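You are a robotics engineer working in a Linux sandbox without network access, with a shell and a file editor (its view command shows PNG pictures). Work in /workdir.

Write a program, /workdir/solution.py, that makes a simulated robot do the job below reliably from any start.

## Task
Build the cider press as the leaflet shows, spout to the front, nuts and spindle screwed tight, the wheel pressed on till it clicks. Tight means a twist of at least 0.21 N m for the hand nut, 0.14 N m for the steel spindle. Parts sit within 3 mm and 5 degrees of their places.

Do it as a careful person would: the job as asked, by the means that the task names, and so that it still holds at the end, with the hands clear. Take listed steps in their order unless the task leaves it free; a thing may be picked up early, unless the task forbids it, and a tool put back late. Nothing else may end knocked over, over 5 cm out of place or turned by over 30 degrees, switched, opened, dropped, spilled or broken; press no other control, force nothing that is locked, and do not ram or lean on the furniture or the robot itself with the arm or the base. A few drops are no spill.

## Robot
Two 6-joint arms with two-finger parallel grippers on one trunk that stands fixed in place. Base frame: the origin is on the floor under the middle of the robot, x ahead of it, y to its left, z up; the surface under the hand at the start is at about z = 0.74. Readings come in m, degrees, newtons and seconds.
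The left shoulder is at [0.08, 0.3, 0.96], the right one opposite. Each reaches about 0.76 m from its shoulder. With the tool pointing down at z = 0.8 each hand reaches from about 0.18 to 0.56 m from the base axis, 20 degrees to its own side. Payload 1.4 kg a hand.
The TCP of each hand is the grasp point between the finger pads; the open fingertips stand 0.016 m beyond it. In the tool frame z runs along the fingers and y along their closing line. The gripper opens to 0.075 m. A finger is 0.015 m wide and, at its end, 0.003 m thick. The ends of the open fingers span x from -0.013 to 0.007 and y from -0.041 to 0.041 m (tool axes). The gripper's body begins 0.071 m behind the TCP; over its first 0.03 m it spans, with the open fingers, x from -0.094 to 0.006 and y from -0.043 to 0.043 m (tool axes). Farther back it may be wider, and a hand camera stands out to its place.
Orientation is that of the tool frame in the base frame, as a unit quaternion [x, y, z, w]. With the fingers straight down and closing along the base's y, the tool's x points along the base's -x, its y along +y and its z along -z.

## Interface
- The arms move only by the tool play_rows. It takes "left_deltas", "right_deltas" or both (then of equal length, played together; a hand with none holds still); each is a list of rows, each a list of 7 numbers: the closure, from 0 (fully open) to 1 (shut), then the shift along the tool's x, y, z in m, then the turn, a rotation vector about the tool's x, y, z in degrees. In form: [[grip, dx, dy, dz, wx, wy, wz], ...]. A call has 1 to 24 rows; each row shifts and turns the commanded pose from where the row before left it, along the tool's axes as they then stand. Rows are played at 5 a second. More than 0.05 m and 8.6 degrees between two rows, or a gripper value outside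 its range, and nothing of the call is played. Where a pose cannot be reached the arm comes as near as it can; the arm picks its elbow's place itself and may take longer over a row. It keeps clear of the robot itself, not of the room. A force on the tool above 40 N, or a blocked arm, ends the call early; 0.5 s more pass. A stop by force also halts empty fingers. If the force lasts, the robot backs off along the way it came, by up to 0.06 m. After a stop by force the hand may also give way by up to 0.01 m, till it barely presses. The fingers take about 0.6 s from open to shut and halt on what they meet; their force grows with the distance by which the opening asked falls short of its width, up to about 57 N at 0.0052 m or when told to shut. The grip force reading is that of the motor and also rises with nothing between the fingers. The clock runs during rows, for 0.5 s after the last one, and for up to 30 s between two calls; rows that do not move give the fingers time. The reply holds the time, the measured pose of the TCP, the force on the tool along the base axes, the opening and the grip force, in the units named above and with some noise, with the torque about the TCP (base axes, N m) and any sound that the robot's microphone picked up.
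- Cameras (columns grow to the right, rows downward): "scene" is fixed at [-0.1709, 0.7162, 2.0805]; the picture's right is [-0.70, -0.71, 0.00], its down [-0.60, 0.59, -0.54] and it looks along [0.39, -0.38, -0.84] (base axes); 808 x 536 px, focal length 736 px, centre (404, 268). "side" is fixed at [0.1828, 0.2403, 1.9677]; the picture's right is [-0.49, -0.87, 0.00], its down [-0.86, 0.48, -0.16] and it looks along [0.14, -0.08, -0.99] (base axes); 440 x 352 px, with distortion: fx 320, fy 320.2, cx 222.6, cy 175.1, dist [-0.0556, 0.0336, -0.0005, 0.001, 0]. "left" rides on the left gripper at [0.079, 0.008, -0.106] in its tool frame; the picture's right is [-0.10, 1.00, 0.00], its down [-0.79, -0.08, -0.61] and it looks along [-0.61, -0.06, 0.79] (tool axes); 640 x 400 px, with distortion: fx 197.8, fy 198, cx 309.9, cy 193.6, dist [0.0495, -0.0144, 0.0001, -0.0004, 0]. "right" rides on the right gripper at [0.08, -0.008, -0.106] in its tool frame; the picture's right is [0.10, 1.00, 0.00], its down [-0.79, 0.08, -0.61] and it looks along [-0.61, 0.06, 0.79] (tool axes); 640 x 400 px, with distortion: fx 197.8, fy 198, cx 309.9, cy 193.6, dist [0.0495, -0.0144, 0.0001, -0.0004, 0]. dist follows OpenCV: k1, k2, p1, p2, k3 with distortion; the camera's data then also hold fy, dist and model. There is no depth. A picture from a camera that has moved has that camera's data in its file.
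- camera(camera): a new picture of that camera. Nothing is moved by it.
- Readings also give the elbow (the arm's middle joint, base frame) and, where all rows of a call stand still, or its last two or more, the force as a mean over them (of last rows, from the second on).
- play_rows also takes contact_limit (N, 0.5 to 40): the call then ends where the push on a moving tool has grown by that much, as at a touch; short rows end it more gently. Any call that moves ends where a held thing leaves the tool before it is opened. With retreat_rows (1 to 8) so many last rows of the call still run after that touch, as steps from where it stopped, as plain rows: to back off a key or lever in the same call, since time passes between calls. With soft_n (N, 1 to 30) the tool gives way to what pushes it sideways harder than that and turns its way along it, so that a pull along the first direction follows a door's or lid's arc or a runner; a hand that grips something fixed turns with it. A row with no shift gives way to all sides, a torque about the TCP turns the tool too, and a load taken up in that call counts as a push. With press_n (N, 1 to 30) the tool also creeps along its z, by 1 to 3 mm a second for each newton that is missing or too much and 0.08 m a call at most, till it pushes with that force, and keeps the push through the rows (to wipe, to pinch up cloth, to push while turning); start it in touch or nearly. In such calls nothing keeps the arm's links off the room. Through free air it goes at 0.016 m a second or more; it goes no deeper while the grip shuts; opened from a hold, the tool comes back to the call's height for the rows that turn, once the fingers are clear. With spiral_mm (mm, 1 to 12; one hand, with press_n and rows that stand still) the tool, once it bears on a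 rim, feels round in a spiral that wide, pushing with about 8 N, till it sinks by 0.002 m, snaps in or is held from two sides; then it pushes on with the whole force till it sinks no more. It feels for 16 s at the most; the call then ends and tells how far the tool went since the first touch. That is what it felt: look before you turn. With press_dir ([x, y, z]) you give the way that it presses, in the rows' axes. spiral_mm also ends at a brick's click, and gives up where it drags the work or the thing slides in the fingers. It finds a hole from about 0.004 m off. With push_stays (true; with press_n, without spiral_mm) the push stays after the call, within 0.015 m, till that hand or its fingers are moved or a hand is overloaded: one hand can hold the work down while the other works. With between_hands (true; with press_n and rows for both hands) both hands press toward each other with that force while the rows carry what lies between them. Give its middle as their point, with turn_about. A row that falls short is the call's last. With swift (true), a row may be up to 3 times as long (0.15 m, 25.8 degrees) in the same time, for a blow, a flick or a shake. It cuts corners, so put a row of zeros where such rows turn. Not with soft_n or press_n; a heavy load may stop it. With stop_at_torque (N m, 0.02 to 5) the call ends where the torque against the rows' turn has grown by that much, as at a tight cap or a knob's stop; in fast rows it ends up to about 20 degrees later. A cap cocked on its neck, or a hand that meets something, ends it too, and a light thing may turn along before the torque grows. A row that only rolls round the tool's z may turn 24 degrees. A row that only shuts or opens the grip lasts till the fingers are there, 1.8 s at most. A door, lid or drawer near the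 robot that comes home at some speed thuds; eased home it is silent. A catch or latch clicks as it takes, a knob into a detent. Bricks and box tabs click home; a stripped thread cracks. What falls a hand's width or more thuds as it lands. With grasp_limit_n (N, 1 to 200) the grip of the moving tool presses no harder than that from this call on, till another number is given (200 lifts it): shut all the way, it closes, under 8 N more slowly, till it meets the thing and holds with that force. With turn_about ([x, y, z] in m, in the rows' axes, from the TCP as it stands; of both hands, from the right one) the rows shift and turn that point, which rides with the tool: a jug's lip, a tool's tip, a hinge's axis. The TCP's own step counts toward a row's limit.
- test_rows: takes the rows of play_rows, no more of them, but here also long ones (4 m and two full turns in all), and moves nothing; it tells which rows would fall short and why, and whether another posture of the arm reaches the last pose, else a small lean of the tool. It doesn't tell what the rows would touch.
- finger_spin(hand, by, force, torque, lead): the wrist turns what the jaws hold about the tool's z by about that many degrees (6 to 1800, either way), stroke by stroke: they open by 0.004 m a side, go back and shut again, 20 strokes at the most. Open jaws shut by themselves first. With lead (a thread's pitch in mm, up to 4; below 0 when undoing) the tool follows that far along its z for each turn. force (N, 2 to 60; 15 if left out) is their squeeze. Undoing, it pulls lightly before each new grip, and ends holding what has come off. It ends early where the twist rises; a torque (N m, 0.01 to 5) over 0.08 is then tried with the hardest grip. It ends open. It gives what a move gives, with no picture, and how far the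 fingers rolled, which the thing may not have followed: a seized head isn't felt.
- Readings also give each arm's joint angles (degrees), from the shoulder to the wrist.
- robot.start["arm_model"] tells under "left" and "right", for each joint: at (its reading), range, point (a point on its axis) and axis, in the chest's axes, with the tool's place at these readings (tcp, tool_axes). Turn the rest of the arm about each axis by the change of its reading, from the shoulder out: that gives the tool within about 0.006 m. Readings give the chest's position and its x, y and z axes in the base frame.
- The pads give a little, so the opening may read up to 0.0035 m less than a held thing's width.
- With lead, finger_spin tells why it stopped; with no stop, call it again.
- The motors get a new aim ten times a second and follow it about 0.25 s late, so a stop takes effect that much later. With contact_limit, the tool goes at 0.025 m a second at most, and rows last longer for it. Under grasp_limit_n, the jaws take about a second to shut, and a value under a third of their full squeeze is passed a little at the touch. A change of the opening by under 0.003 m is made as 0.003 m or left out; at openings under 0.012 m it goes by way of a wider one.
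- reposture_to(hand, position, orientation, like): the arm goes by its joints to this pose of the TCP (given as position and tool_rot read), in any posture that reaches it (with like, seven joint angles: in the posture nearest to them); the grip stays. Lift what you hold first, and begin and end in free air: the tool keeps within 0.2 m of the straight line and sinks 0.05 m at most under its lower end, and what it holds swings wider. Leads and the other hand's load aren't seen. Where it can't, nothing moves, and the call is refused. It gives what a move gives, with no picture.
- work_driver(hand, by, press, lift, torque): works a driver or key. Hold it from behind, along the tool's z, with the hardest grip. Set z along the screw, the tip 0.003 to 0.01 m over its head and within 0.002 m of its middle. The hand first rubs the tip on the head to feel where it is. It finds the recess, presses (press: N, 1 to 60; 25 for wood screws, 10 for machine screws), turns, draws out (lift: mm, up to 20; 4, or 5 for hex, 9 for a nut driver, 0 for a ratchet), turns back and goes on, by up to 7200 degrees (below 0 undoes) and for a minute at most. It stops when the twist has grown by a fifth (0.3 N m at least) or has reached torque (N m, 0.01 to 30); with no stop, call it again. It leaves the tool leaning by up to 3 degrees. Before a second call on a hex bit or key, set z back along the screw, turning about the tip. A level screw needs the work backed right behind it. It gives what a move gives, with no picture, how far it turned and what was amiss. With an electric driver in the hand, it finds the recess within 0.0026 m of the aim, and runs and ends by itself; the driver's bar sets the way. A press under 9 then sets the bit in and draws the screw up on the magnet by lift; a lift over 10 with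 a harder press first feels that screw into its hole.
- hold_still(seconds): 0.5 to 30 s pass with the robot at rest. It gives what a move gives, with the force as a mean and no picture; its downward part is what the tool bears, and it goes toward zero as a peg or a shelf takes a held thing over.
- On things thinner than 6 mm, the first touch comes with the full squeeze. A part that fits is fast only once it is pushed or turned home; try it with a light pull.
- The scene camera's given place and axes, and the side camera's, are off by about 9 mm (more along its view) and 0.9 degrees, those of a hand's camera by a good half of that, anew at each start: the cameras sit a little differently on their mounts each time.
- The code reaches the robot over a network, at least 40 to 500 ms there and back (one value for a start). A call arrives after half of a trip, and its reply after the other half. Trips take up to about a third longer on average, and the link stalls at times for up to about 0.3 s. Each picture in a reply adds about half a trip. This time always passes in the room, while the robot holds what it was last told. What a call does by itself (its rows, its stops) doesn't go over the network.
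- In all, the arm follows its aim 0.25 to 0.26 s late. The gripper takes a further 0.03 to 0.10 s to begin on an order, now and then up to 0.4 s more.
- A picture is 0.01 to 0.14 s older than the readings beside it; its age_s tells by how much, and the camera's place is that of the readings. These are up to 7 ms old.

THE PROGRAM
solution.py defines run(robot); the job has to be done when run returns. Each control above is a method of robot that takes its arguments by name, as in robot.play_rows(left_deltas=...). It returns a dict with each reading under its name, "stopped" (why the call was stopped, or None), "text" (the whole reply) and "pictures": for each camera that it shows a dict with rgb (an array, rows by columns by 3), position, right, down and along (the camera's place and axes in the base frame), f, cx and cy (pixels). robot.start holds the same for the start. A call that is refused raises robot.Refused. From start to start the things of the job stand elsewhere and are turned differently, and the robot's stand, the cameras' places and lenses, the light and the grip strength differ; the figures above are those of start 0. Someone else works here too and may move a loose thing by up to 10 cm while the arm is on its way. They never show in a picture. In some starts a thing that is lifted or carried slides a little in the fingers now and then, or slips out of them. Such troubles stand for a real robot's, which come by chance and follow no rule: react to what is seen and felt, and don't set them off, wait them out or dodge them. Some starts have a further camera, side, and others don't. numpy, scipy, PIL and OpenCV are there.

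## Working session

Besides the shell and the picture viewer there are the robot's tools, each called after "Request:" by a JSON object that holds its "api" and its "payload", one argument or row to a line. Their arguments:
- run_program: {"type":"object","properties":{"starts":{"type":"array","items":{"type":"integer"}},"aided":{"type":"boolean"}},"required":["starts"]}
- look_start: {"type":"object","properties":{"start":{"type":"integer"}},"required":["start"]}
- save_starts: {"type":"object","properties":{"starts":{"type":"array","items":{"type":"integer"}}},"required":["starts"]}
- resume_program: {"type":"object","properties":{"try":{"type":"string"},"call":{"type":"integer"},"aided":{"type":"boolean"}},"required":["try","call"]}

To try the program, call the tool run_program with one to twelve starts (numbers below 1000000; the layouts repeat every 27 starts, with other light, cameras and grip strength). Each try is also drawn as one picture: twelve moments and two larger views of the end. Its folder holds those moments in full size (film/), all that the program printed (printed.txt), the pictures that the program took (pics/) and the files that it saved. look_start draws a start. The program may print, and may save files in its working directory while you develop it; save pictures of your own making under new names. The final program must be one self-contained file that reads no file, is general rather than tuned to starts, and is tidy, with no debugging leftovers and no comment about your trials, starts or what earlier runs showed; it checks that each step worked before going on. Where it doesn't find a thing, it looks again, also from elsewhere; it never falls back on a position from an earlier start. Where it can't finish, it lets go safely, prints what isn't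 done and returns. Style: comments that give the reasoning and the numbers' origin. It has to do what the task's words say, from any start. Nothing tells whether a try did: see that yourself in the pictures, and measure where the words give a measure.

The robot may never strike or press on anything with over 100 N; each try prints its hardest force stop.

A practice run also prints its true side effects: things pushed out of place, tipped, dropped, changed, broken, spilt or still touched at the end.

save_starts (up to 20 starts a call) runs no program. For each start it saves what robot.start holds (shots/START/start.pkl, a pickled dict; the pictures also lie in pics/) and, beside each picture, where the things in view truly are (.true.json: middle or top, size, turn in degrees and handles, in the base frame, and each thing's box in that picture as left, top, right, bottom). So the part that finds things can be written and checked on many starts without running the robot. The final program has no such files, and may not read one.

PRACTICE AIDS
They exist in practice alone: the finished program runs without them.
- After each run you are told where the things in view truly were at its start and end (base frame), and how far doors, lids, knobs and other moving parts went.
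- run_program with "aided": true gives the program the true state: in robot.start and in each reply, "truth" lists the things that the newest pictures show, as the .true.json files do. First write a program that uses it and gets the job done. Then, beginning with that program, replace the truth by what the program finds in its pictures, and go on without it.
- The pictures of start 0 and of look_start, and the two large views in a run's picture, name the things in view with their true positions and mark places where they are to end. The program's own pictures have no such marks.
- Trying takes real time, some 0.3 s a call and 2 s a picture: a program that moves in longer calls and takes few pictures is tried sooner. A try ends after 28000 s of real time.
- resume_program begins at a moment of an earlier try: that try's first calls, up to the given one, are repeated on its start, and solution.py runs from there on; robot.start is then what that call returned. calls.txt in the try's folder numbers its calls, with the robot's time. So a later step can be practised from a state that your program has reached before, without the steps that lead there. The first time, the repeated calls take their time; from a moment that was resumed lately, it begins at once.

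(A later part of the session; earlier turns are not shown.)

```bash
cd /workdir/dev; cat src/10_geometry.py src/20_robot.py src/30_parts.py
```

```text
import contextlib
import functools
import heapq
import itertools

import cv2
import numpy as np
from scipy.spatial import ConvexHull
from scipy.spatial.transform import Rotation

# --------------------------------------------------------------------------------------
# Poses.  Lengths are in m, angles in degrees, a pose is a 4 x 4 matrix or a stack of them.
# A step is a small change of pose: three shifts, then a rotation vector.
# --------------------------------------------------------------------------------------

MM = 0.001
TABLE_Z = 0.74
UP = np.array([0.0, 0.0, 1.0])


def shift(x=0.0, y=0.0, z=0.0):
    x, y, z = np.broadcast_arrays(x, y, z)
    pose = np.zeros(x.shape + (4, 4)) + np.eye(4)
    pose[..., 0, 3], pose[..., 1, 3], pose[..., 2, 3] = x, y, z
    return pose


def _turn(angle, i, j):
    angle = np.radians(angle)
    pose = np.zeros(np.shape(angle) + (4, 4)) + np.eye(4)
    pose[..., i, i] = pose[..., j, j] = np.cos(angle)
    pose[..., j, i] = np.sin(angle)
    pose[..., i, j] = -np.sin(angle)
    return pose


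def turn_x(angle):
    return _turn(angle, 1, 2)


def turn_y(angle):
    return _turn(angle, 2, 0)


def turn_z(angle):
    return _turn(angle, 0, 1)


def pose_of(rotation, place):
    pose = shift(*np.moveaxis(np.asarray(place, float), -1, 0))
    pose[..., :3, :3] = rotation.as_matrix()
    return pose


def moved(pose, by):
    """The pose shifted along the axes of the frame that it is given in."""
    return shift(*np.moveaxis(np.asarray(by, float), -1, 0)) @ pose


def inverse(pose):
    back = np.zeros_like(pose) + np.eye(4)
    back[..., :3, :3] = np.swapaxes(pose[..., :3, :3], -1, -2)
    back[..., :3, 3] = -(back[..., :3, :3] @ pose[..., :3, 3:])[..., 0]
    return back


def apply(pose, points):
    points = np.asarray(points, float)
    if pose.ndim == 2:
        return points @ pose[:3, :3].T + pose[:3, 3]
    return points @ np.swapaxes(pose[..., :3, :3], -1, -2) + pose[..., None, :3, 3]


def from_step(step):
    step = np.asarray(step, float)
    return pose_of(Rotation.from_rotvec(np.radians(step[..., 3:])), step[..., :3])


def to_step(pose):
    turn = np.degrees(Rotation.from_matrix(pose[..., :3, :3]).as_rotvec())
    return np.concatenate([pose[..., :3, 3], turn], -1)


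def carry_step(pose):
    """Matrix that takes a small step in a pose's own axes to the frame that the pose is given in."""
    axes = pose[:3, :3]
    return np.block([[axes, np.radians(np.cross(pose[:3, 3], axes.T).T)], [np.zeros((3, 3)), axes]])


def yaw_of(pose):
    return np.degrees(np.arctan2(pose[..., 1, 0] - pose[..., 0, 1], pose[..., 0, 0] + pose[..., 1, 1]))


def lean_of(pose):
    """Angle between a pose's z and the z of the frame that it is given in."""
    return np.degrees(np.arccos(np.clip(pose[..., 2, 2], -1, 1)))


def wrap(angle, period=360.0):
    return (angle + period / 2) % period - period / 2


def unit(vector):
    return vector / np.maximum(np.linalg.norm(vector, axis=-1, keepdims=True), 1e-12)


def size(vector):
    return np.linalg.norm(vector, axis=-1)


# --------------------------------------------------------------------------------------
# Shapes: unions of convex solids, each spanned through a stack of like polygons, given in mm.
# --------------------------------------------------------------------------------------

GREY, WOOD, RED, BLACK, STEEL, HIDDEN = range(6)


def polygon(sides, apothem):
    """Regular polygon with a flat facing +x."""
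    angle = np.radians((np.arange(sides) + 0.5) * 360 / sides)
    return apothem / np.cos(np.pi / sides) * np.c_[np.cos(angle), np.sin(angle)]


def circle(radius, sides=20):
    return polygon(sides, radius * (1 + 2 * np.cos(np.pi / sides)) / 3)


def oblong(x0, x1, y0, y1):
    return np.array([[x1, y0], [x1, y1], [x0, y1], [x0, y0]])


def stack(levels, stuff, at=np.eye(4), smooth=False):
    """A solid through (polygon, height) pairs.  A smooth one has no creases between its sides."""
    return [(np.array([apply(at, np.c_[ring, np.full(len(ring), z)]) for ring, z in levels]) * MM, stuff, smooth)]


def solid(outline, z0, z1, stuff, at=np.eye(4), smooth=False):
    return stack([(outline, z0), (outline, z1)], stuff, at, smooth)


def turned(profile, stuff, at=np.eye(4), sides=20):
    return stack([(circle(radius, sides), z) for radius, z in profile], stuff, at, True)


def rod(radius, z0, z1, stuff, at=np.eye(4), sides=20):
    return turned([(radius, z0), (radius, z1)], stuff, at, sides)


def board(x, y, z, bevel):
    """A piece of wood, twice x by twice y, with all its edges broken."""
    def outline(inward):
        quarter = np.array([[x - inward, y - bevel - 0.4 * inward], [x - bevel - 0.4 * inward, y - inward]])
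        half = np.vstack([quarter, quarter[::-1] * [-1, 1]])
        return np.vstack([half, -half])

    return stack([(outline(bevel), 0), (outline(0), bevel), (outline(0), z - bevel), (outline(bevel), z)], WOOD, smooth=True)


def wall(profile, stuff, outline=functools.partial(polygon, 8), smooth=False):
    """A ring with this (inner radius, outer radius, height) profile, one solid for each side."""
    rings = [(outline(inner), outline(outer), z) for inner, outer, z in profile]
    return [stack([(np.array([outer[k - 1], outer[k], inner[k], inner[k - 1]]), z) for inner, outer, z in rings],
                  stuff, smooth=smooth)[0] for k in range(len(rings[0][0]))]


def hoop(inner, outer, height, stuff, sides):
    return wall([(inner, outer, 0), (inner, outer, height)], stuff, functools.partial(circle, sides=sides), True)


class Shape:
    """Solids with their planes (to cast rays at and to keep clear of) and their edges (to find in pictures)."""

    def __init__(self, solids):
        self.solids = solids
        most = max(rings[1:, :, 0].size for rings, _, _ in solids) + 2
        self.normals = np.zeros((len(solids), most, 3))
        self.offsets = np.ones((len(solids), most))
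        self.stuff = np.array([stuff for _, stuff, _ in solids])
        self.lumps = [rings.reshape(-1, 3) for rings, _, _ in solids]
        self.corners = np.vstack(self.lumps)
        self.middles = np.array([corners.mean(0) for corners in self.lumps])
        self.radii = np.array([size(corners - corners.mean(0)).max() for corners in self.lumps])
        self.middle = (self.corners.min(0) + self.corners.max(0)) / 2
        self.half = self.corners.max(0) - self.middle
        self.radius = size(self.corners - self.middle).max()
        edges, first = [], 0
        for index, (rings, _, smooth) in enumerate(solids):
            after = np.roll(rings, -1, 1)
            caps = np.cross(rings - rings[:, :1], after - rings[:, :1]).sum(1)[[0, -1]]
            normals = unit(np.vstack([caps, *np.cross(after[1:] - rings[:-1], rings[1:] - after[:-1])]))
            centres = np.vstack([rings.mean(1)[[0, -1]], *(rings[:-1] + rings[1:] + after[:-1] + after[1:]) / 4])
            normals *= np.sign(((centres - self.middles[index]) * normals).sum(1))[:, None]
            self.normals[index, :len(normals)] = normals
            self.offsets[index, :len(normals)] = (normals * centres).sum(1)
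            count = rings.shape[1]
            corner = first + np.arange(len(rings) * count).reshape(-1, count)
            side = corner[:-1] - first + 2
            below, above = np.vstack([np.zeros(count, int), side]), np.vstack([side, np.ones(count, int)])
            # Columns: two corners, the solid, two faces, and whether it shows only in outline.
            for columns in ((corner, np.roll(corner, -1, 1), index, below, above,
                             (normals[below] * normals[above]).sum(-1) > 0.5),
                            (corner[:-1], corner[1:], index, side, np.roll(side, 1, 1), smooth and count > 4)):
                edges.append(np.stack(np.broadcast_arrays(*columns), -1).reshape(-1, 6))
            first += corner.size
        self.edges = np.vstack(edges).astype(int)

    def cast(self, origin, rays):
        """For unit rays from one origin: those that hit, with distance, stuff and normal, nearest last."""

        def passes(middles, radii, chosen):
            along = chosen @ (middles - origin).T
            return (((middles - origin) ** 2).sum(-1) - along ** 2 < radii ** 2) & (along > -radii)

        near = np.flatnonzero(passes(self.middle, self.radius, rays))
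        ray, index = np.nonzero(passes(self.middles, self.radii, rays[near]))
        ray = near[ray]
        slope = np.einsum("nfi,ni->nf", self.normals[index], rays[ray])
        slope[np.abs(slope) < 1e-9] = 1e-9
        reach = (self.offsets - self.normals @ origin)[index] / slope
        enter = np.where(slope < 0, reach, -np.inf)
        face, enter = enter.argmax(1), enter.max(1)
        hits = np.flatnonzero((enter > 0) & (enter < np.where(slope > 0, reach, np.inf).min(1)))
        hits = hits[np.argsort(-enter[hits])]
        return ray[hits], enter[hits], self.stuff[index[hits]], self.normals[index[hits], face[hits]]

    def distances(self, points, within):
        """Distance of each point from the shape; infinite where it is surely over `within`."""
        found = np.full(len(points), np.inf)
        near = np.flatnonzero((np.abs(points - self.middle) - self.half).max(1) < within)
        apart = (points[near] ** 2).sum(1)[:, None] - 2 * points[near] @ self.middles.T + (self.middles ** 2).sum(1)
        point, index = np.nonzero(apart < (self.radii + within[near, None]) ** 2)
        beyond = np.einsum("nfi,ni->nf", self.normals[index], points[near[point]]) - self.offsets[index]
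        caps, sides = beyond[:, :2].max(1), beyond[:, 2:].max(1)
        np.minimum.at(found, near[point], np.where(np.minimum(caps, sides) > 0, np.hypot(caps, sides),
                                                   np.maximum(caps, sides)))
        return found

    def edges_from(self, origin):
        """Corner pairs of the edges that may show from this point."""
        facing = self.normals @ origin > self.offsets
        one, other = (facing[self.edges[:, 2], self.edges[:, k]] for k in (3, 4))
        return self.edges[np.where(self.edges[:, 5] > 0, one != other, one | other), :2]

    def cloud(self):
        """Evenly spread points of the shape, which stand for it while it is carried."""
        rng = np.random.default_rng(0)
        points = np.vstack([self.corners] + [rng.dirichlet(np.full(len(corners), 0.08), 30 + int(1e5 * r * r)) @ corners
                                             for corners, r in zip(self.lumps, self.radii)])
        apart, chosen = size(points - self.middle) + 1, []
        while len(chosen) < 130 and apart.max() > 8 * MM:
            chosen.append(apart.argmax())
            apart = np.minimum(apart, size(points - points[chosen[-1]]))
        return points[chosen]
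# --------------------------------------------------------------------------------------
# The robot's build.  Link lengths and joint ranges are those of robot.start["arm_model"],
# with the joints' signs chosen alike for both arms.
# --------------------------------------------------------------------------------------

SIDE = {"left": 1, "right": -1}
LOW = np.array([-148.0, -88, 2, -88, -88, -118])
HIGH = np.array([148.0, 118, 175, 88, 88, 118])
UPPER_ARM, FOREARM = 0.264, np.hypot(0.06, 0.245)
STRAIGHT = np.degrees(np.arctan2(0.06, 0.245))
WRIST_TO_TOOL = shift(0.044, 0, 0.1663)
LINKS = ((np.eye(4), turn_z, 2), (shift(0.02), turn_y, 1), (shift(z=UPPER_ARM), turn_y, 1),
         (shift(-0.06, 0, 0.245), turn_y, 1), (shift(z=0.074), turn_x, 0), (np.eye(4), turn_z, 2))
# The widest opening, and how far the middle of the pads lies beyond the TCP.
WIDEST, PAD = 0.075, 0.008


def shoulder(hand):
    return shift(0.06, 0.3 * SIDE[hand], 0.96)


def frames(hand, joints):
    """Poses of the six links and, last, of the tool."""
    found = [shoulder(hand)]
    for k, (link, turn, _) in enumerate(LINKS):
        found.append(found[-1] @ link @ turn(joints[..., k]))
    return found[1:] + [found[-1] @ WRIST_TO_TOOL]


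def joints_for(hand, tool):
    """Joint angles with the elbow up; a pose out of reach gives an elbow beyond straight."""
    wrist = (inverse(shoulder(hand)) @ tool @ inverse(WRIST_TO_TOOL))[..., :3, 3]
    swing = np.degrees(np.arctan2(wrist[..., 1], wrist[..., 0]))
    axes = turn_z(-swing) @ tool
    pitch = np.arctan2(axes[..., 0, 2], axes[..., 2, 2]) % (2 * np.pi)
    out = np.hypot(wrist[..., 0], wrist[..., 1]) - 0.02 - 0.074 * np.sin(pitch)
    up = wrist[..., 2] - 0.074 * np.cos(pitch)
    bend = np.arccos(np.clip((out ** 2 + up ** 2 - UPPER_ARM ** 2 - FOREARM ** 2) / (2 * UPPER_ARM * FOREARM), -1, 1))
    lift = np.degrees(np.arctan2(out, up) - np.arctan2(FOREARM * np.sin(bend), UPPER_ARM + FOREARM * np.cos(bend)))
    elbow = np.degrees(bend) + STRAIGHT
    return np.stack([swing, lift, elbow, np.degrees(pitch) - lift - elbow,
                     np.degrees(np.arcsin(np.clip(-axes[..., 1, 2], -1, 1))),
                     np.degrees(np.arctan2(axes[..., 1, 0], axes[..., 1, 1]))], -1)


def joint_axes(links):
    return (np.stack([pose[..., :3, axis] for pose, (_, _, axis) in zip(links, LINKS)], -2),
            np.stack([pose[..., :3, 3] for pose in links[:6]], -2))


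def joint_torques(links, point, force, torque=(0, 0, 0)):
    """What a force at a point of the hand, and a torque on the hand, come to at each joint."""
    axes, places = joint_axes(links)
    return (axes * (np.cross(point[..., None, :] - places, force) + torque)).sum(-1)


def own_weight(links):
    """Rough torques of the arm's own weight; they only scale the bending that is calibrated."""
    total = 0
    for k, mass, middle in ((1, 1.24, (0, 0, 0.132)), (2, 0.85, (-0.054, 0, 0.12)), (3, 0.46, (-0.05, 0, 0.058)),
                            (4, 0.35, (0, 0, 0.004)), (5, 0.7, (0.005, 0, 0.08))):
        total = total + joint_torques(links, (links[k] @ (*middle, 1))[..., :3], -9.81 * mass * UP) * (np.arange(6) <= k)
    return total


def strain(joints):
    """Cost of a posture: small in the middle of the joints' ranges, infinite where there is no room to correct."""
    room = np.minimum(joints - LOW, HIGH - joints)
    bend = joints[..., 2] - STRAIGHT
    cost = ((7 / np.maximum(room, 1)) ** 2).sum(-1) + (28 / np.maximum(bend, 1)) ** 2
    return np.where((room.min(-1) > 4) & (bend > 13), cost, np.inf)


# Sections of a finger in mm, from its outline in the hand cameras' pictures: z, the two ends in x, thickness.
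FINGER = np.array([(15.5, -1.4, 2.9, 1.6), (12, -4.4, 7, 2.7), (-5.3, -17.8, 5, 7.1), (-33, -37.8, 5.4, 16.7),
                   (-47, -58, 6, 23), (-57, -92, 6, 26), (-70, -92, 6, 26)])

# Balls round the rest of the arm in mm: link (6 is the tool), middle, radius.
BALLS = np.array([(6, x, y, -84, 20) for x in (-10, -44, -78) for y in (-32, 0, 32)]
                 + [(6, -44, 0, z, 34) for z in (-115, -145, -175)]
                 + [(6, x, 0, -118, 9) for x in (0, 16, 32, 48, 64)] + [(6, 88, 0, -116, 21)]
                 + [(3, x, 0, z, 33) for x, z in ((-45, 74), (-50, 37), (0, 0))]
                 + [(2, -58, 0, z, 35) for z in (45, 85, 125, 165, 205)] + [(2, -15, 0, 0, 52)]
                 + [(1, 0, 0, z, 42) for z in (80, 130, 180, 220)])


def balls_at(links):
    poses = np.stack(np.broadcast_arrays(*links), -3)[..., BALLS[:, 0], :3, :]
    return (poses[..., :3] @ (BALLS[:, 1:4, None] * MM))[..., 0] + poses[..., 3]


@functools.cache
def finger_points(width_mm):
    """Points on both fingers, each with the radius that covers the gaps between them."""
    points = []
    for z in (15.5, 12, 7, 1, -6, -14, -23, -33, -44, -56, -68):
        far, near, thick = (np.interp(-z, -FINGER[:, 0], FINGER[:, k]) for k in (1, 2, 3))
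        for x in np.linspace(far, near, 2 + int((near - far) / (10 - 0.15 * z))):
            points += [(x, side * (width_mm / 2 + y), z, 0.05 * (16 - z)) for side in (1, -1) for y in (0, thick)]
    return np.array(points) * MM


@functools.cache
def hand_shape(width_mm):
    """The hand as its camera sees it.  The open fingers' ends have true edges; the rest only hides things."""
    solids = solid(oblong(-95, 8, -62, 62), -101, -52, HIDDEN)
    for side in (1, -1):
        at = shift(0, side * (width_mm / 2 - 0.6)) @ np.diag([1, side, 1, 1])
        for k, pair in enumerate(zip(FINGER[1:], FINGER)):
            plain = k < 3 and width_mm > 73
            grow = 0 if plain else 1.2
            low, high = (oblong(far - grow, near + grow, -grow / 2, thick + grow) for _, far, near, thick in pair)
            solids += stack([(low, pair[0][0]), (high, pair[1][0] + grow * (k == 0))], BLACK if plain else HIDDEN, at)
    return Shape(solids)
# --------------------------------------------------------------------------------------
# The parts.  Sizes are in mm, fitted to the parts' edges in close pictures.  A part's frame
# lies in the middle of its underside, with z up as it sits in the press.
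# --------------------------------------------------------------------------------------


class Grip:
    """Two opposite faces to hold a part by: their middle, the closing line (its y), width and free gap.

    The fingertips reach `past` that middle.
    """

    def __init__(self, middle, axes, width, gap=7, cost=0.0, past=7.5):
        self.pose, self.depth = shift(*np.array(middle) * MM) @ axes, (FINGER[0, 0] - past) * MM
        self.width, self.opening, self.cost = width * MM, (width + 2 * gap) * MM, cost


class Kind:
    """What is known of a kind of part.

    `turns` is how many times in a full turn it looks alike, `rests` are the poses in which it can lie
    on a table (the one that it comes in first), and `mass` is in kg.
    """

    def __init__(self, name, solids, turns, grips=(), rests=(np.eye(4),), mass=0.0, rise=25):
        self.name, self.shape, self.turns, self.grips, self.mass = name, Shape(solids), turns, grips, mass
        self.rise = rise * MM
        self.alike = turn_z(np.arange(turns) * 360 / turns)
        self.rests = [moved(rest, -UP * apply(rest, self.shape.corners)[:, 2].min()) for rest in rests]


ROUND = 24
PLATE, PLATE_TOP, ROD_Y, SHOULDER_Z, ROD_TOP = (112, 148), 22, 122, 165.5, 204.8
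PAN_FLOOR, BOSS_TOP, SLOT_FLOOR, RING_TOP, STAVE_TOP, RAM_TOP, BEAM_TOP = 3.6, 12, 4, 20, 100, 115.6, 22
ACROSS_X, ACROSS_Y, ACROSS_Z = turn_z(90), np.eye(4), turn_x(90)


def base_solids():
    solids = board(*PLATE, PLATE_TOP, 2)
    for side in (1, -1):
        solids += rod(8, PLATE_TOP, SHOULDER_Z, STEEL, shift(0, side * ROD_Y))
        solids += turned([(3.6, SHOULDER_Z), (3.6, ROD_TOP - 1.4), (2.4, ROD_TOP)], STEEL, shift(0, side * ROD_Y), 12)
        solids += turned([(5, PLATE_TOP), (5, 34.7), (2.9, 38.1)], BLACK, shift(-104.5, side * 19.5), 12)
        for x in (73, -73):
            solids += turned([(7, PLATE_TOP), (7, 25.7), (4.2, 31)], BLACK, shift(x, side * 73), 12)
    return solids


def ring_solids():
    inner, slot_in, slot_out, outer = 50.5, 54.8, 66, 70.4
    solids = []
    for low, high, top in ((inner, slot_in, RING_TOP), (slot_in, slot_out, SLOT_FLOOR), (slot_out, outer, RING_TOP)):
        solids += wall([(low, high, 0), (low, high, top)], BLACK)
    end = np.array([[slot_in, 20.3], [slot_out, 20.3], polygon(8, slot_out)[0]])
    between = np.vstack([end, (end[1::-1] * [1, -1]) @ turn_z(45)[:2, :2].T])
    return solids + [solid(between, SLOT_FLOOR, RING_TOP, BLACK, turn_z(45 * k))[0] for k in range(8)]


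def stave_solids(at=np.eye(4)):
    return stack([(oblong(-20, 20, -half, half), z) for half, z in ((5, 0), (5, 93.5), (3.5, STAVE_TOP))], WOOD, at)


def beam_solids():
    solids = solid(oblong(-138, 138, -16, 16), 0, BEAM_TOP, RED)
    for x, radius in ((-ROD_Y, 4), (0, 5.9), (ROD_Y, 4)):
        solids += rod(radius, -0.05, BEAM_TOP + 0.05, BLACK, shift(x), 12)
    return solids


def wheel_solids():
    solids = hoop(35, 44, 9, RED, 24) + turned([(13, 0), (13, 22.6), (12.3, 23.3)], RED)
    return solids + [solid(oblong(10, 36, -3.8, 3.8), 1, 7.2, RED, turn_z(60 * k))[0] for k in range(6)]


BASE = Kind("base", base_solids(), 1)
RACK = Kind("rack", solid(oblong(-112, 112, -46, 46), 0, 29.5, WOOD), 2)
CUP = Kind("cup", rod(28.2, 0, 7, WOOD) + rod(14, 7, 49, WOOD) + rod(8, 48.5, 49.1, HIDDEN), ROUND)
BOWL = Kind("bowl", hoop(92.3, 94.8, 23, STEEL, 48) + rod(92.7, 0, PAN_FLOOR, STEEL, sides=24)
            + stack([(polygon(8, r), z) for r, z in ((49.6, PAN_FLOOR), (49.6, 8), (47.3, BOSS_TOP))], STEEL), 8)
SPOUT = Shape([solid(oblong(-127.7, -94, *across), *upward, STEEL)[0] for across, upward in
               (((-12.8, 12.8), (0, 3)), ((-12.8, -10.3), (3, 13)), ((10.3, 12.8), (3, 13)))])
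PAN = Kind("pan", BOWL.shape.solids + SPOUT.solids, 1, mass=0.2,
           grips=[Grip(apply(turn_z(a), (93.6, 0, 16)), turn_z(a + 90), 2.2, 8) for a in range(-150, 151, 15)])
RING = Kind("ring", ring_solids(), 8, [Grip((60.4, 0, 16), ACROSS_X, 20, 5)], mass=0.1)
STAVE = Kind("stave", stave_solids(), 2, mass=0.03, rise=32,
             grips=[Grip((0, 0, 86), ACROSS_Y, 10), Grip((0, 0, 88), ACROSS_X, 40, 3.5, cost=1.0),
                    Grip((0, 0, 55), ACROSS_Y, 10, cost=1.0), Grip((0, 0, 55), ACROSS_X, 40, 3.5, cost=2.0)])
RACK_SLOTS = [shift(x, y, 8) for x in (-81, -27, 27, 81) for y in (-25, 25)]
FULL_RACK = Kind("rack of staves", RACK.shape.solids + [stave_solids(slot)[0] for slot in RACK_SLOTS], 2)
HOOP = Kind("hoop", wall([(50.4, 71.6, 0), (50.4, 71.6, 15.8), (52.1, 69.9, 17.5)], RED), 8,
            [Grip((61, 0, 12), ACROSS_X, 21.2)], mass=0.08)
RAM = Kind("ram", rod(48.5, 0, 14.8, WOOD, sides=32) + rod(14, 14.8, 107.5, WOOD) + rod(14.2, 107.5, RAM_TOP, STEEL), ROUND,
           [Grip((0, 0, 102), ACROSS_Y, 28, 8)], mass=0.1)
BEAM = Kind("beam", beam_solids(), 2, mass=0.2,
            grips=[Grip((x, 0, 12.5), ACROSS_Y, 32, cost=abs(x) / 50) for x in (0, -30, 30, -60, 60)]
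            + [Grip((x, 0, 11), ACROSS_Z, 22, 5, cost=abs(x) / 50) for x in (-18, 18, -45, 45)])
NUT = Kind("nut", rod(9.3, 0, 5.8, BLACK) + solid(polygon(8, 14.8), 5.8, 18.4, BLACK), 8,
           [Grip((0, 0, 13.5), ACROSS_X, 29.6, 8)], mass=0.02)
SPINDLE = Kind("spindle", turned([(4.3, 0), (5.7, 1.5), (5.7, 50)], STEEL, sides=12) + solid(polygon(6, 13), 50, 64.5, STEEL)
               + rod(4.2, 64.5, 78.3, STEEL, sides=12), 6,
               [Grip((0, 0, 57), ACROSS_X, 26, 9), Grip((0, 0, 57), ACROSS_Y, 30, 6, cost=0.5)]
               + [Grip((0, 0, 40), turn_z(a), 11.4, 5, cost=1.0, past=4.5) for a in (0, 15, 30, 45)], [turn_y(-81)], mass=0.06)
WHEEL = Kind("wheel", wheel_solids(), 6, mass=0.04,
             grips=[Grip((0, 0, 19), turn_z(a), 26) for a in (0, 15, 30, 45)])
```

```bash
cd /workdir/dev; cat src/40_vision.py src/50_arm.py
```

```text
# --------------------------------------------------------------------------------------
# Pictures, and finding the edges of shapes in them.  A scene is a list of (shape, pose).
# --------------------------------------------------------------------------------------


class Picture:
    """A picture with its lens.  Camera axes: x to the right, y down, z along the view."""

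    def __init__(self, data):
        self.rgb = np.asarray(data["rgb"], np.float32)
        self.focal = np.array([data["f"], data.get("fy", data["f"])], float)
        # The given centre counts from a pixel's corner, this program from its middle.
        self.centre = np.array([data["cx"], data["cy"]], float) - 0.5
        self.dist = np.array(data.get("dist", np.zeros(5)), float)
        self.pose = pose_of(Rotation.from_matrix(np.array([data["right"], data["down"], data["along"]]).T),
                            data["position"])

    def _bend(self, flat):
        k1, k2, p1, p2, k3 = self.dist
        x, y = flat[..., 0], flat[..., 1]
        # The polynomial holds only within the picture, whose corners lie at r2 = 3.7.
        r2 = np.minimum(x * x + y * y, 3.8)
        gain = 1 + r2 * (k1 + r2 * (k2 + r2 * k3))
        return np.stack([x * gain + 2 * p1 * x * y + p2 * (r2 + 2 * x * x),
                         y * gain + 2 * p2 * x * y + p1 * (r2 + 2 * y * y)], -1)

    def pixels(self, points):
        """Pixels of points given in the camera's axes."""
        flat = np.clip(points[..., :2] / np.maximum(points[..., 2:], 1e-4), -20, 20)
        return self._bend(flat) * self.focal + self.centre

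    def rays(self, pixels):
        bent = (np.asarray(pixels, float) - self.centre) / self.focal
        flat = bent.copy()
        for _ in range(5):
            flat += bent - self._bend(flat)
        return unit(np.concatenate([flat, np.ones_like(flat[..., :1])], -1))

    def inside(self, pixels, border=3):
        rows, columns = self.rgb.shape[:2]
        return ((pixels > border) & (pixels < np.array([columns, rows]) - 1 - border)).all(-1)

    def sample(self, pixels, layers=None):
        layers = self.rgb if layers is None else layers
        grid = pixels.reshape(len(pixels), -1, 2).astype(np.float32)
        found = cv2.remap(layers, grid, None, cv2.INTER_LINEAR, borderMode=cv2.BORDER_REPLICATE)
        return found.reshape(pixels.shape[:-1] + layers.shape[2:])

    def grid(self, step):
        rows, columns = self.rgb.shape[:2]
        return np.stack(np.meshgrid(np.arange(step // 2, columns, step), np.arange(step // 2, rows, step)), -1)

    def uncovered(self, scene):
        """1 for the pixels that show nothing of this scene, else 0."""
        grid = self.grid(4)
        covered = first_hits(self.pose, self.rays(grid.reshape(-1, 2)), scene)[3] >= 0
        covered = cv2.dilate(covered.reshape(grid.shape[:2]).astype(np.float32), np.ones((3, 3)))
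        return 1 - cv2.resize(covered, self.rgb.shape[1::-1])

    def balance(self, scene):
        """Scale the colours so that the grey table, the commonest thing at its height, is 1."""
        grid = self.grid(10).reshape(-1, 2)
        rays = self.rays(grid)
        depth, _, _, which = first_hits(self.pose, rays, scene)
        hit = apply(self.pose, rays * depth[:, None])
        colour = self.rgb[grid[:, 1], grid[:, 0]]
        plain = (np.ptp(colour, axis=1) < 0.38 * colour.max(1)) & (colour.mean(1) > 0.55 * np.percentile(colour, 85))
        table = plain & (which < 0) & (np.abs(hit[:, 0] - 0.6) < 0.22) & (np.abs(hit[:, 1] - 0.05) < 0.6)
        self.rgb = self.rgb / np.median(colour[table if table.sum() > 25 else plain if plain.any() else ~plain], 0)


def first_hits(camera, rays, scene):
    """What rays from the camera meet in a scene on the table: distance, stuff, normal, which shape."""
    rays = rays @ camera[:3, :3].T
    depth = np.minimum((TABLE_Z - camera[2, 3]) / np.minimum(rays[:, 2], -1e-3), 5.0)
    stuff, which, normal = np.full(len(rays), GREY), np.full(len(rays), -1), np.tile(UP, (len(rays), 1))
    for index, (shape, pose) in enumerate(scene):
        ray, distance, met, face = shape.cast(apply(inverse(pose), camera[:3, 3]), rays @ pose[:3, :3])
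        nearer = distance < depth[ray]
        ray = ray[nearer]
        depth[ray], stuff[ray], which[ray] = distance[nearer], met[nearer], index
        normal[ray] = face[nearer] @ pose[:3, :3].T
    return depth, stuff, normal, which


def stuff_layers(picture):
    """For each stuff how much each pixel looks like it, from 0 to 1; for steel its brightness instead."""
    red, green, blue = np.moveaxis(picture.rgb + 0.04, -1, 0)
    bright = (red + green + blue) / 3
    redness, warmth = (red - green) / red, (green - blue) / green

    def ramp(value, low, high):
        return np.clip((value - low) / (high - low), 0, 1)

    return {RED: ramp(redness - 0.9 * warmth, 0.2, 0.42),
            WOOD: ramp(warmth, 0.14, 0.3) * ramp(redness, 0.08, 0.2) * (1 - ramp(redness - 0.9 * warmth, 0.2, 0.42)),
            BLACK: (1 - ramp(bright, 0.42, 0.62)) * (1 - ramp(redness, 0.15, 0.3)),
            STEEL: 2.5 * np.log(bright + 0.1)}


def contrast_table():
    """For each pair of stuffs a mix of red, green and blue that rises from the first to the second.

    Red and wood are told by hue, which shadows leave alone, black by brightness.  Pairs with no
    entry differ only by shading or gleam, of unknown sign.
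    """
    table = np.zeros((6, 6, 3))
    for lows, high, mix in (((GREY, STEEL, BLACK), RED, (1, -1, 0)), ((WOOD,), RED, (1.1, -2.2, 0.6)),
                            ((GREY, STEEL), WOOD, (1, 0, -1)), ((BLACK,), WOOD, (1, 0, 0)),
                            ((BLACK,), GREY, (0.33, 0.33, 0.33)), ((BLACK,), STEEL, (0.33, 0.33, 0.33))):
        for low in lows:
            table[low, high], table[high, low] = mix, -np.array(mix)
    return table


CONTRAST = contrast_table()
QUARTER_TURN = np.array([[0, 1], [-1, 0]])


class Edges:
    """Points on the edges that one shape of a scene shows, and the steps of colour found across them."""

    def __init__(self, picture, scene, index):
        self.picture = picture
        shape, pose = scene[index]
        view = inverse(picture.pose) @ pose
        ends = shape.corners[shape.edges_from(inverse(view)[:3, 3])]
        length = size(np.diff(picture.pixels(apply(view, ends)), axis=1)[:, 0])
        # Short edges of round things take turns, so that the spacing holds along a whole curve.
        spacing = np.clip(length.sum() / 500, 2, 5)
        count = np.diff(np.r_[0, np.round(np.cumsum(np.minimum(length, 500) / spacing))]).astype(int)
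        edge = np.repeat(np.arange(len(ends)), count)
        part = (np.arange(len(edge)) - np.repeat(np.cumsum(count) - count, count) + 0.5) / count[edge]
        along = ends[edge, 1] - ends[edge, 0]
        points = ends[edge, 0] + part[:, None] * along
        seen = apply(view, points)
        pixels = picture.pixels(seen)
        across = unit(picture.pixels(apply(view, points + 1e-4 * unit(along))) - pixels) @ QUARTER_TURN
        keep = np.flatnonzero(picture.inside(pixels) & (seen[:, 2] > 0.02))
        # Rays just beside an edge tell whether it is hidden, and what lies on its two sides.
        rays = picture.rays(pixels[keep] + np.array([-0.8, 0.8])[:, None, None] * across[keep])
        depth, stuff, normal, which = (found.reshape((2, len(keep)) + found.shape[1:]) for found in
                                       first_hits(picture.pose, rays.reshape(-1, 3), scene))
        distance = size(seen[keep])
        slack = 0.002 + 0.022 * distance
        apart = np.diff(rays * depth[..., None], axis=0)[0] @ picture.pose[:3, :3].T
        outline = (stuff[0] != stuff[1]) | (which[0] != which[1]) | (np.abs((apart * normal).sum(-1)).max(0) > 0.004)
        shows = (((which == index) & (np.abs(depth - distance) < slack)).any(0)
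                 & (depth > distance - slack).all(0) & (stuff != HIDDEN).all(0)
                 & (outline | ((normal[0] * normal[1]).sum(1) < 0.85)))
        keep = keep[shows]
        self.pixels, self.across, self.stuff = pixels[keep], across[keep], stuff[:, shows]
        self.outward = -np.diff((which[:, shows] == index).astype(int), axis=0)[0]
        self.mix = CONTRAST[self.stuff[0], self.stuff[1]]
        # Polished steel can mirror the wood beside it, so that pair is not counted on.
        self.sure = self.mix.any(1) & ~np.isin(self.stuff, (STEEL, WOOD)).all(0)
        self.mix[~self.mix.any(1)] = 0.33
        # A pose is judged by the outline, and by its sure part alone if there is enough of that.
        self.telling = outline[shows] & (self.sure | (self.sure.sum() < 0.4 * outline[shows].sum()))
        grade = np.stack([((picture.pixels(seen[keep] + 1e-5 * view[:3, k]) - self.pixels) * self.across).sum(1)
                          for k in range(3)], 1) / 1e-5
        # Pixels across each edge for a step of the shape in its own axes.
        self.slopes = np.c_[grade, np.radians(np.cross(points[keep], grade))]

    def search(self, reach):
        """For each half pixel across each edge: how clear a step of colour peaks there, and exactly where."""
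        steps = np.arange(-2 * reach - 4, 2 * reach + 5) / 2
        lines = (self.pixels[:, None, None] + steps[:, None, None] * self.across[:, None, None]
                 + np.array([-0.7, 0.7])[:, None] * (self.across @ QUARTER_TURN)[:, None, None])
        colour = self.picture.sample(lines).mean(2)
        level = np.einsum("nsc,nc->ns", colour, self.mix)
        by_hue = (self.mix.min(1) * self.mix.max(1) < 0)[:, None]
        # A step is told by ratios, which shading leaves alone, and placed by plain levels, whose blur is
        # even on both sides.
        ratio = np.where(by_hue, 0.6 * level / (colour.mean(2) + 0.15), np.sign(level) * np.log(np.abs(level) + 0.15))
        rise, sharp = (ratio[:, 4:] - ratio[:, :-4])[:, 1:-1], level[:, 2:] - level[:, :-2]
        score = np.where(self.sure[:, None], rise, np.abs(rise))
        peak = (score[:, 1:-1] >= score[:, :-2]) & (score[:, 1:-1] >= score[:, 2:])
        clear = peak * np.maximum(score[:, 1:-1], 0) ** 2 / (score[:, 1:-1] ** 2 + 0.09 ** 2)
        windows = np.lib.stride_tricks.sliding_window_view(sharp[:, 1:-1], 5, 1)
        mass = np.maximum(windows * np.sign(rise[:, 1:-1, None]), 1e-6) ** 3
        # Blur and gamma make the darker or more coloured stuff look 0.3 pixels smaller than it is.
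        bias = 0.3 * self.sure * np.sign(self.stuff[0] - self.stuff[1])
        return clear, steps[4:-4] + mass @ (np.arange(-2, 3) / 2) / mass.sum(2) + bias[:, None]


def rough_step(moves, clear, worth, rng):
    """The step that lays most edges on steps of colour at once; nearest steps alone mislead at thin walls.

    A step is given in units of what is allowed, and `moves` tells how each unit moves each edge point.
    """
    rows = np.arange(len(clear))

    def scores(tries, blur):
        field = cv2.GaussianBlur(clear, (25, 1), blur) * blur * 2.5
        field = np.pad(np.minimum(field, cv2.dilate(clear, np.ones((1, 9)))), ((0, 0), (1, 1)))
        columns = np.clip(np.rint(2 * tries @ moves.T + field.shape[1] // 2), 0, field.shape[1] - 1)
        return field[rows, columns.astype(int)] @ worth

    best = rng.normal(size=(40, 6))
    for blur in (4, 3, 2.5, 2, 1.6):
        tries = np.vstack([np.zeros(6), best, rng.multivariate_normal(best.mean(0), 1.6 * np.cov(best.T), 300)])
        best = tries[np.argsort(0.005 * worth.sum() * (tries ** 2).sum(1) - scores(tries, blur))[:25]]
    # A direction that only a few points tell of (a spout's turn, a stave's swing) is lost in that search.
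    best = best[:5].mean(0)
    for k in (5, 4, 3, 2, 1, 0, 1, 2, 3):
        tries = np.tile(best, (142, 1))
        tries[1:, k] = np.linspace(-3.5, 3.5, 141)
        best = tries[np.argmax(scores(tries, 1.6) - 0.25 * tries[:, k] ** 2)]
    return best


class Match:
    """A shape of a scene matched to a picture, by a step in its own axes with the covariance `allowed`.

    `firm` and `pull` are the normal equations of that step; `share` is the part of its `points`
    outline points that the picture bears out.
    """

    def __init__(self, picture, scene, index, allowed, rng):
        self.points, self.share, self.step = 0, 0.0, np.zeros(6)
        shape, pose = scene[index]
        for first in (True, False):
            start = self.step
            edges = Edges(picture, scene[:index] + [(shape, pose @ from_step(start))] + scene[index + 1:], index)
            if edges.telling.sum() < 8:
                self.points = 0
                return
            # Six independent directions of the step, from the least to the most visible.
            worth, root = np.where(edges.sure, 1, 0.4), np.linalg.cholesky(allowed)
            root = root @ np.linalg.eigh((edges.slopes @ root).T * worth @ edges.slopes @ root)[1]
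            moves = edges.slopes @ root
            clear, places = edges.search(int(np.clip(3 * first * size(moves).max(), 4, 30)))
            if first:
                self.step = root @ rough_step(moves, clear, worth, rng)
            rows = np.arange(len(clear))
            for blur in (1.3, 1.0, 0.8, 0.7):
                misses = places - (edges.slopes @ (self.step - start))[:, None]
                nearest = (clear * np.exp(-0.5 * (misses / blur) ** 2)).argmax(1)
                misses, strength = misses[rows, nearest], clear[rows, nearest]
                weights = 2 * worth * strength / (1 + (misses / blur) ** 2) ** 2
                # The whole outline may look a quarter of a pixel too wide, which must not pass for nearness.
                swell = weights * edges.outward
                weighted = edges.slopes.T * weights - np.outer(swell @ edges.slopes, swell) / (swell @ edges.outward + 16)
                self.firm = weighted @ edges.slopes
                self.pull = weighted @ misses + self.firm @ self.step
                self.step = allowed @ np.linalg.solve(np.eye(6) + self.firm @ allowed, self.pull)
            found = (strength > 0.22) & (np.abs(misses) < 1.1)
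            self.points, self.share = edges.telling.sum(), found[edges.telling].mean()
            if np.abs(edges.slopes @ self.step).max() < 2:
                break
        # Nothing is learned of a direction whose own points are hardly borne out: a third would be by chance.
        self.support = (worth * found) @ moves ** 2 / (worth @ moves ** 2 + 1e-9)
        vague = root * np.clip(0.5 - self.support, 0, None) * 20
        eased = np.linalg.inv(np.eye(6) + self.firm @ vague @ vague.T)
        self.firm, self.pull = eased @ self.firm, eased @ self.pull
# --------------------------------------------------------------------------------------
# An arm: where it truly is, and how to get it somewhere in spite of its soft, sticky joints.
# --------------------------------------------------------------------------------------

# Each joint pulls like a spring toward its command, in N m a degree (measured against a fixed rod).
STIFFNESS = np.radians([80.0, 80, 80, 10, 10, 10])
# A reading leads its link by up to so many degrees, on the side of the motor's torque (readings against the
# motion seen in pictures).  It shows only in the first joint, which bears no weight.
PLAY = np.array([0.14, 0, 0, 0, 0, 0])
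# By how many degrees a command has to lead each joint (measured in free moves), and how much that may differ:
# a sag, its growth for each N m of weight, the friction against the way of the move, and its growth.  The
# last two are a further sag and friction that hold only near the present posture.
USUAL_DRAG = np.pad([(0, 0, 0.6, 0), (0, -0.02, 0.35, 0.12), (0.1, -0.02, 0.38, 0.11),
                     (0, -0.08, 0.62, 0.35), (0, 0, 0.9, 0.4), (0, 0, 0.94, 0.4)], ((0, 0), (0, 2)))
DRAG_SPREAD = np.array([(0.08, 0, 0.15, 0, 0.08, 0.07), (0.2, 0.03, 0.15, 0.025, 0.17, 0.12), (0.2, 0.04, 0.15, 0.03, 0.17, 0.1)]
                       + [(0.15, 0.15, 0.2, 0.15, 0.17, 0.1)] * 3)

# What the readings do not know, each with six numbers, and how large it is to be expected: the joints'
# zeros, their bending in degrees a N m, the place of the shoulder, the camera's seat on the hand, a small
# rest that wanders with the posture, and what each joint's last move has left of its play.
ZEROS, BENDING, STAND, MOUNT, WANDER, LOOSE = (slice(k, k + 6) for k in range(0, 36, 6))
USUAL_ERRORS = np.r_[np.zeros(6), 0.06, 0.03, 0.03, 0.15, 0.15, 0.1, np.zeros(24)]
ERROR_SPREAD = np.r_[np.full(6, 2.0), 0.001, 0.05, 0.05, 0.2, 0.2, 0.15, 0.009, 0.009, 0.009, 0.7, 0.7, 0.01,
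                     0.0032, 0.0032, 0.0065, 0.6, 0.6, 0.6, 0.0006, 0.0006, 0.0006, 0.14, 0.14, 0.14,
                     0.07, 0.03, 0.03, 0.08, 0.1, 0.08]


class Trouble(Exception):
    """A step did not go as planned; the text says what was seen."""


class Arm:
    def __init__(self, robot, hand):
        self.robot, self.hand = robot, hand
        self.errors = USUAL_ERRORS.copy()
        self.drag, self.drag_cov = USUAL_DRAG.copy(), DRAG_SPREAD[:, :, None] ** 2 * np.eye(6)
        self.held, self.grip, self.opening, self.sounds = None, None, WIDEST, ""
        self.command = np.zeros(6)
        # Till the table has been looked over, the hand stays above the rods, the tallest things on it.
        self.floor = TABLE_Z + ROD_TOP * MM
        self.note(robot.start)
        self.mount = inverse(self.read) @ Picture(robot.start["pictures"][hand]).pose
        self.command = self.joints = joints_for(hand, self.read)

    # ---- Where the arm is.

    def note(self, reply):
        self.read = pose_of(Rotation.from_quat(reply[self.hand + "_tool_rot"]), reply[self.hand + "_position"])
        motors = joints_for(self.hand, self.read)
        self.joints = motors - PLAY * np.tanh((self.command - motors) / 0.12)
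        self.width, self.reply = reply[self.hand + "_width"], reply
        self.sounds += str(reply.get("heard", ""))

    def is_empty(self):
        """Whether the fingers have shut on nothing.  The pan's rim, the thinnest thing, still reads over a millimetre."""
        return self.width < 0.0005

    def cargo(self):
        """The held part's shape with its pose in the tool's axes, or None."""
        return self.held and (self.held.kind.shape, self.held.pose)

    def load(self, links):
        """Joint torques that carry the held part."""
        if self.held is None:
            return 0.0
        middle = (links[-1] @ self.held.pose @ (*self.held.kind.shape.middle, 1))[..., :3]
        return joint_torques(links, middle, 9.81 * self.held.kind.mass * UP)

    def _bent(self, joints, errors):
        links = frames(self.hand, joints)
        return errors[..., ZEROS] + errors[..., LOOSE] + errors[..., BENDING] * (own_weight(links) - self.load(links))

    def _stand(self, errors):
        return shoulder(self.hand) @ from_step(errors[..., STAND]) @ inverse(shoulder(self.hand))

    def links(self, joints=None, errors=None):
        """True poses of the links and, last, of the tool."""
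        joints, errors = self.joints if joints is None else joints, self.errors if errors is None else errors
        stand = self._stand(errors)
        links = [stand @ link for link in frames(self.hand, joints + self._bent(joints, errors))]
        return links[:-1] + [links[-1] @ from_step(errors[..., WANDER])]

    def tool(self, joints=None, errors=None):
        return self.links(joints, errors)[-1]

    def camera(self, joints=None, errors=None):
        errors = self.errors if errors is None else errors
        return self.tool(joints, errors) @ self.mount @ from_step(errors[..., MOUNT])

    def joints_to(self, tool):
        """Readings at which the tool truly has this pose."""
        true = joints_for(self.hand, inverse(self._stand(self.errors)) @ tool @ inverse(from_step(self.errors[WANDER])))
        return true - self._bent(true - self.errors[ZEROS], self.errors)

    def outline(self, joints=None, width=None):
        """The arm as a scene, to keep clear of and to hide what lies behind it."""
        links = self.links(joints)
        blobs = [part for middle, radius in zip(balls_at(links) / MM, BALLS[:, 4])
                 for part in rod(radius, -radius, radius, HIDDEN, shift(*middle), sides=6)]
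        return [(hand_shape(round((width or self.width) / MM)), links[-1]), (Shape(blobs), np.eye(4))]

    # ---- Moving.

    def pin(self, pose=None):
        """Make the command known.  Rows only add to it, and it is changed unreported where they fall short."""
        pose = frames(self.hand, self.command)[-1] if pose is None else pose
        try:
            reply = self.robot.reposture_to(hand=self.hand, position=pose[:3, 3].tolist(),
                                            orientation=Rotation.from_matrix(pose[:3, :3]).as_quat().tolist(),
                                            like=list(self.reply[self.hand + "_joint angles"]))
        except self.robot.Refused:
            return
        self.command = joints_for(self.hand, pose)
        self.note(reply)

    def play(self, commands, openings=None, **options):
        """Send joint commands as rows, split where they would pass the limits of a row."""
        rows = []
        for command, opening in zip(commands, openings or itertools.repeat(self.opening)):
            command = np.clip(command, np.maximum(LOW, [-180, -180, STRAIGHT + 3, -180, -180, -180]), HIGH)
            for count in itertools.count(1):
                poses = frames(self.hand, np.linspace(self.command, command, count + 1))[-1]
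                steps = to_step(inverse(poses[:-1]) @ poses[1:])
                if size(steps[:, :3]).max() < 0.049 and size(steps[:, 3:]).max() < 8.5:
                    break
            rows += [[1 - opening / WIDEST, *step] for step in steps.tolist()]
            self.command, self.opening = command, opening
        for chunk in np.array_split(rows, -(-len(rows) // 24)):
            reply = self.robot.play_rows(**{self.hand + "_deltas": chunk.tolist()}, **options)
            self.note(reply)
            if reply["stopped"]:
                self.pin(self.read)
                raise Trouble(f"the {self.hand} arm was stopped: {reply['stopped']}")

    def _drag_terms(self, joints, way):
        links = frames(self.hand, joints)
        weight = own_weight(links) - self.load(links)
        return np.stack(np.broadcast_arrays(1.0, weight, way, way * np.abs(weight), 1.0, way), -1)

    def aim(self, joints, way=0, press=0.0):
        """Command that moves each joint the given way to these angles, or with way 0 holds it there.

        To press down with some newtons each joint is wound up by its own share; else the wrist would just give way.
        """
        links = frames(self.hand, joints)
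        pad = (links[-1] @ (0, 0, PAD, 1))[..., :3]
        wound = self.load(links) + joint_torques(links, pad, -np.asarray(press)[..., None, None] * UP)
        return joints + (self._drag_terms(joints, way) * self.drag).sum(-1) + wound / STIFFNESS

    def _leave_posture(self, degrees):
        kept = np.r_[np.ones(4), np.full(2, np.exp(-degrees / 40 - 0.03))]
        self.drag = self.drag * kept
        self.drag_cov = self.drag_cov * np.outer(kept, kept) + DRAG_SPREAD[:, :, None] ** 2 * np.diag(1 - kept ** 2)

    def _learn(self, way, short):
        """Correct the drag of the joints that went some way and fell short by this much; a Kalman step for each."""
        terms = self._drag_terms(self.joints, way) * np.abs(way)[:, None]
        tie = np.einsum("jab,jb->ja", self.drag_cov, terms)
        # With the elbow nearly straight the robot does not follow its rows joint by joint.
        scatter = 0.22 * (1 + (24 / (self.joints[2] - STRAIGHT)) ** 4)
        gain = tie / ((tie * terms).sum(1, keepdims=True) + scatter ** 2)
        self.drag = self.drag + gain * np.clip(short, -0.6, 0.6)[:, None]
        self.drag_cov = self.drag_cov - gain[:, :, None] * tie[:, None]

    def _rows_through(self, stops, pace):
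        """Joint angles for each row on the way through these postures, easing in and out."""
        stops = np.vstack([self.joints, stops])
        tools = frames(self.hand, stops)[-1]
        turns = np.abs(np.diff(stops, axis=0))
        length = np.maximum.reduce([size(np.diff(tools[:, :3, 3], axis=0)) / 0.04, turns[:, :3].max(1) / 5.5,
                                    size(to_step(inverse(tools[:-1]) @ tools[1:])[:, 3:]) / 7, turns.max(1) / 8])
        reached = np.r_[0, np.cumsum(length / pace + 1e-6)]
        count = int(reached[-1] + 1 + min(reached[-1], 1.5))
        speed = np.minimum(np.minimum(np.arange(count) + 1.5, count - np.arange(count)), 2.5)
        return np.stack([np.interp(np.cumsum(speed) / speed.sum() * reached[-1], reached, joint) for joint in stops.T], 1)

    def follow(self, stops, pace=1.0, free=True, opening=None, urge=0.0, press=0.0):
        """Go through these postures and rest at the last.  In free air, learn from what is missing there."""
        path, start = self._rows_through(stops, pace), self.joints
        change = np.diff(np.vstack([start, path]), axis=0)
        ways = np.sign(change) * (np.abs(change) > 0.004)
        self._leave_posture(np.abs(change).sum())
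        commands = self.aim(path, ways, press) + urge * ways
        self.opening = self.opening if opening is None else opening
        self.play([*commands, commands[-1], commands[-1], self.aim(path[-1], 0, press)])
        if free:
            # How far each joint went since it last turned round.
            run = np.abs(change * np.cumprod(ways[::-1] == ways[-1], 0)[::-1]).sum(0)
            went = (run > 1) | ((self.joints - start) * ways[-1] > 0.12) & (len(stops) == 1)
            self._learn(ways[-1] * went, path[-1] + urge * ways[-1] - self.joints)

    def line(self, tool, start=None):
        """Postures on a straight way of the tool to this pose."""
        start = self.tool() if start is None else start
        step = to_step(inverse(start) @ tool)
        count = 1 + int(size(step[:3]) / 0.012 + size(step[3:]) / 6)
        return self.joints_to(start @ from_step(step * np.linspace(0, 1, count + 1)[1:, None]))

    def slopes(self, point, joints=None):
        """How a degree of each joint shifts a point of the tool."""
        links = self.links(joints)
        axes, places = joint_axes(links)
        return np.radians(np.cross(axes, apply(links[-1], point) - places)).T

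    def raised(self, tool, point, height):
        """The tool's pose once the shoulder alone has lifted a point of it by this height."""
        joints = self.joints_to(tool)
        return self.tool(joints + height / self.slopes(point, joints)[2, 1] * (np.arange(6) == 1))

    def toward(self, tool, point, within, slack):
        """The posture that brings a point of the tool near enough to where this pose has it.

        Any joint that moves stops up to a quarter of a degree off, so as few as can be are moved.  The
        wrist stays where it is when it is near, and the large joints make up for it.  The shoulder stays
        if it would change the height by less than `slack`.
        """
        goal = self.joints_to(tool)
        slopes = self.slopes(point, goal)
        change = np.where(np.abs(goal - self.joints) < [0, 0, 0, 0.7, 0.6, 0.5], self.joints - goal, 0)
        change[:3] = -np.linalg.solve(slopes[:, :3], slopes @ change)
        wanted = goal + change - self.joints
        # What a turn of the elbow does across the shoulder's arc; along it the shoulder makes up for it.
        along = slopes[:, 1] @ slopes[:, 2] / size(slopes[:, 1]) ** 2
        if abs(wanted[2]) * size(slopes[:, 2] - along * slopes[:, 1]) < within:
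            wanted[1:3] = wanted[1] + along * wanted[2], 0
        wanted[:2] *= np.abs(wanted[:2]) * size(slopes.T[:2]) > (within, slack)
        return self.joints + wanted

    def settle(self, tool, within, point=(0, 0, 0), slack=None, tries=6, free=True):
        """Correct till a point of the tool is near enough.  Returns whether the arm had to move."""
        urge = np.zeros(6)
        for done in range(tries):
            start = self.joints
            goal = self.toward(tool, point, within * (1 + 0.1 * done), (slack or within) * (1 + 0.1 * done))
            if (goal == start).all():
                return done > 0
            self.follow([goal], free=free, urge=urge)
            # It takes more to break a joint loose than to keep it going.
            urge = (urge + 0.15) * (np.abs(self.joints - start) < np.minimum(0.4 * np.abs(goal - start), 0.12))
        return True

    def push(self, forces, shake=0.0, joints=None):
        """Press down by these forces, one for each row, and come to rest at the last.

        `shake` is the share of their friction by which the joints are rocked, so that they yield to what guides the part.
        """
        joints = self.joints if joints is None else joints
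        ways = shake * (-1.0) ** np.arange(len(forces))[:, None]
        ways[-1] = 0
        self.play(self.aim(np.tile(joints, (len(forces), 1)), ways, forces))

    def set_fingers(self, opening, **options):
        """Open or shut at rest.  The last row gives the fingers time to arrive."""
        self.play([self.aim(self.joints)] * 3, [self.opening, opening, opening], **options)
```

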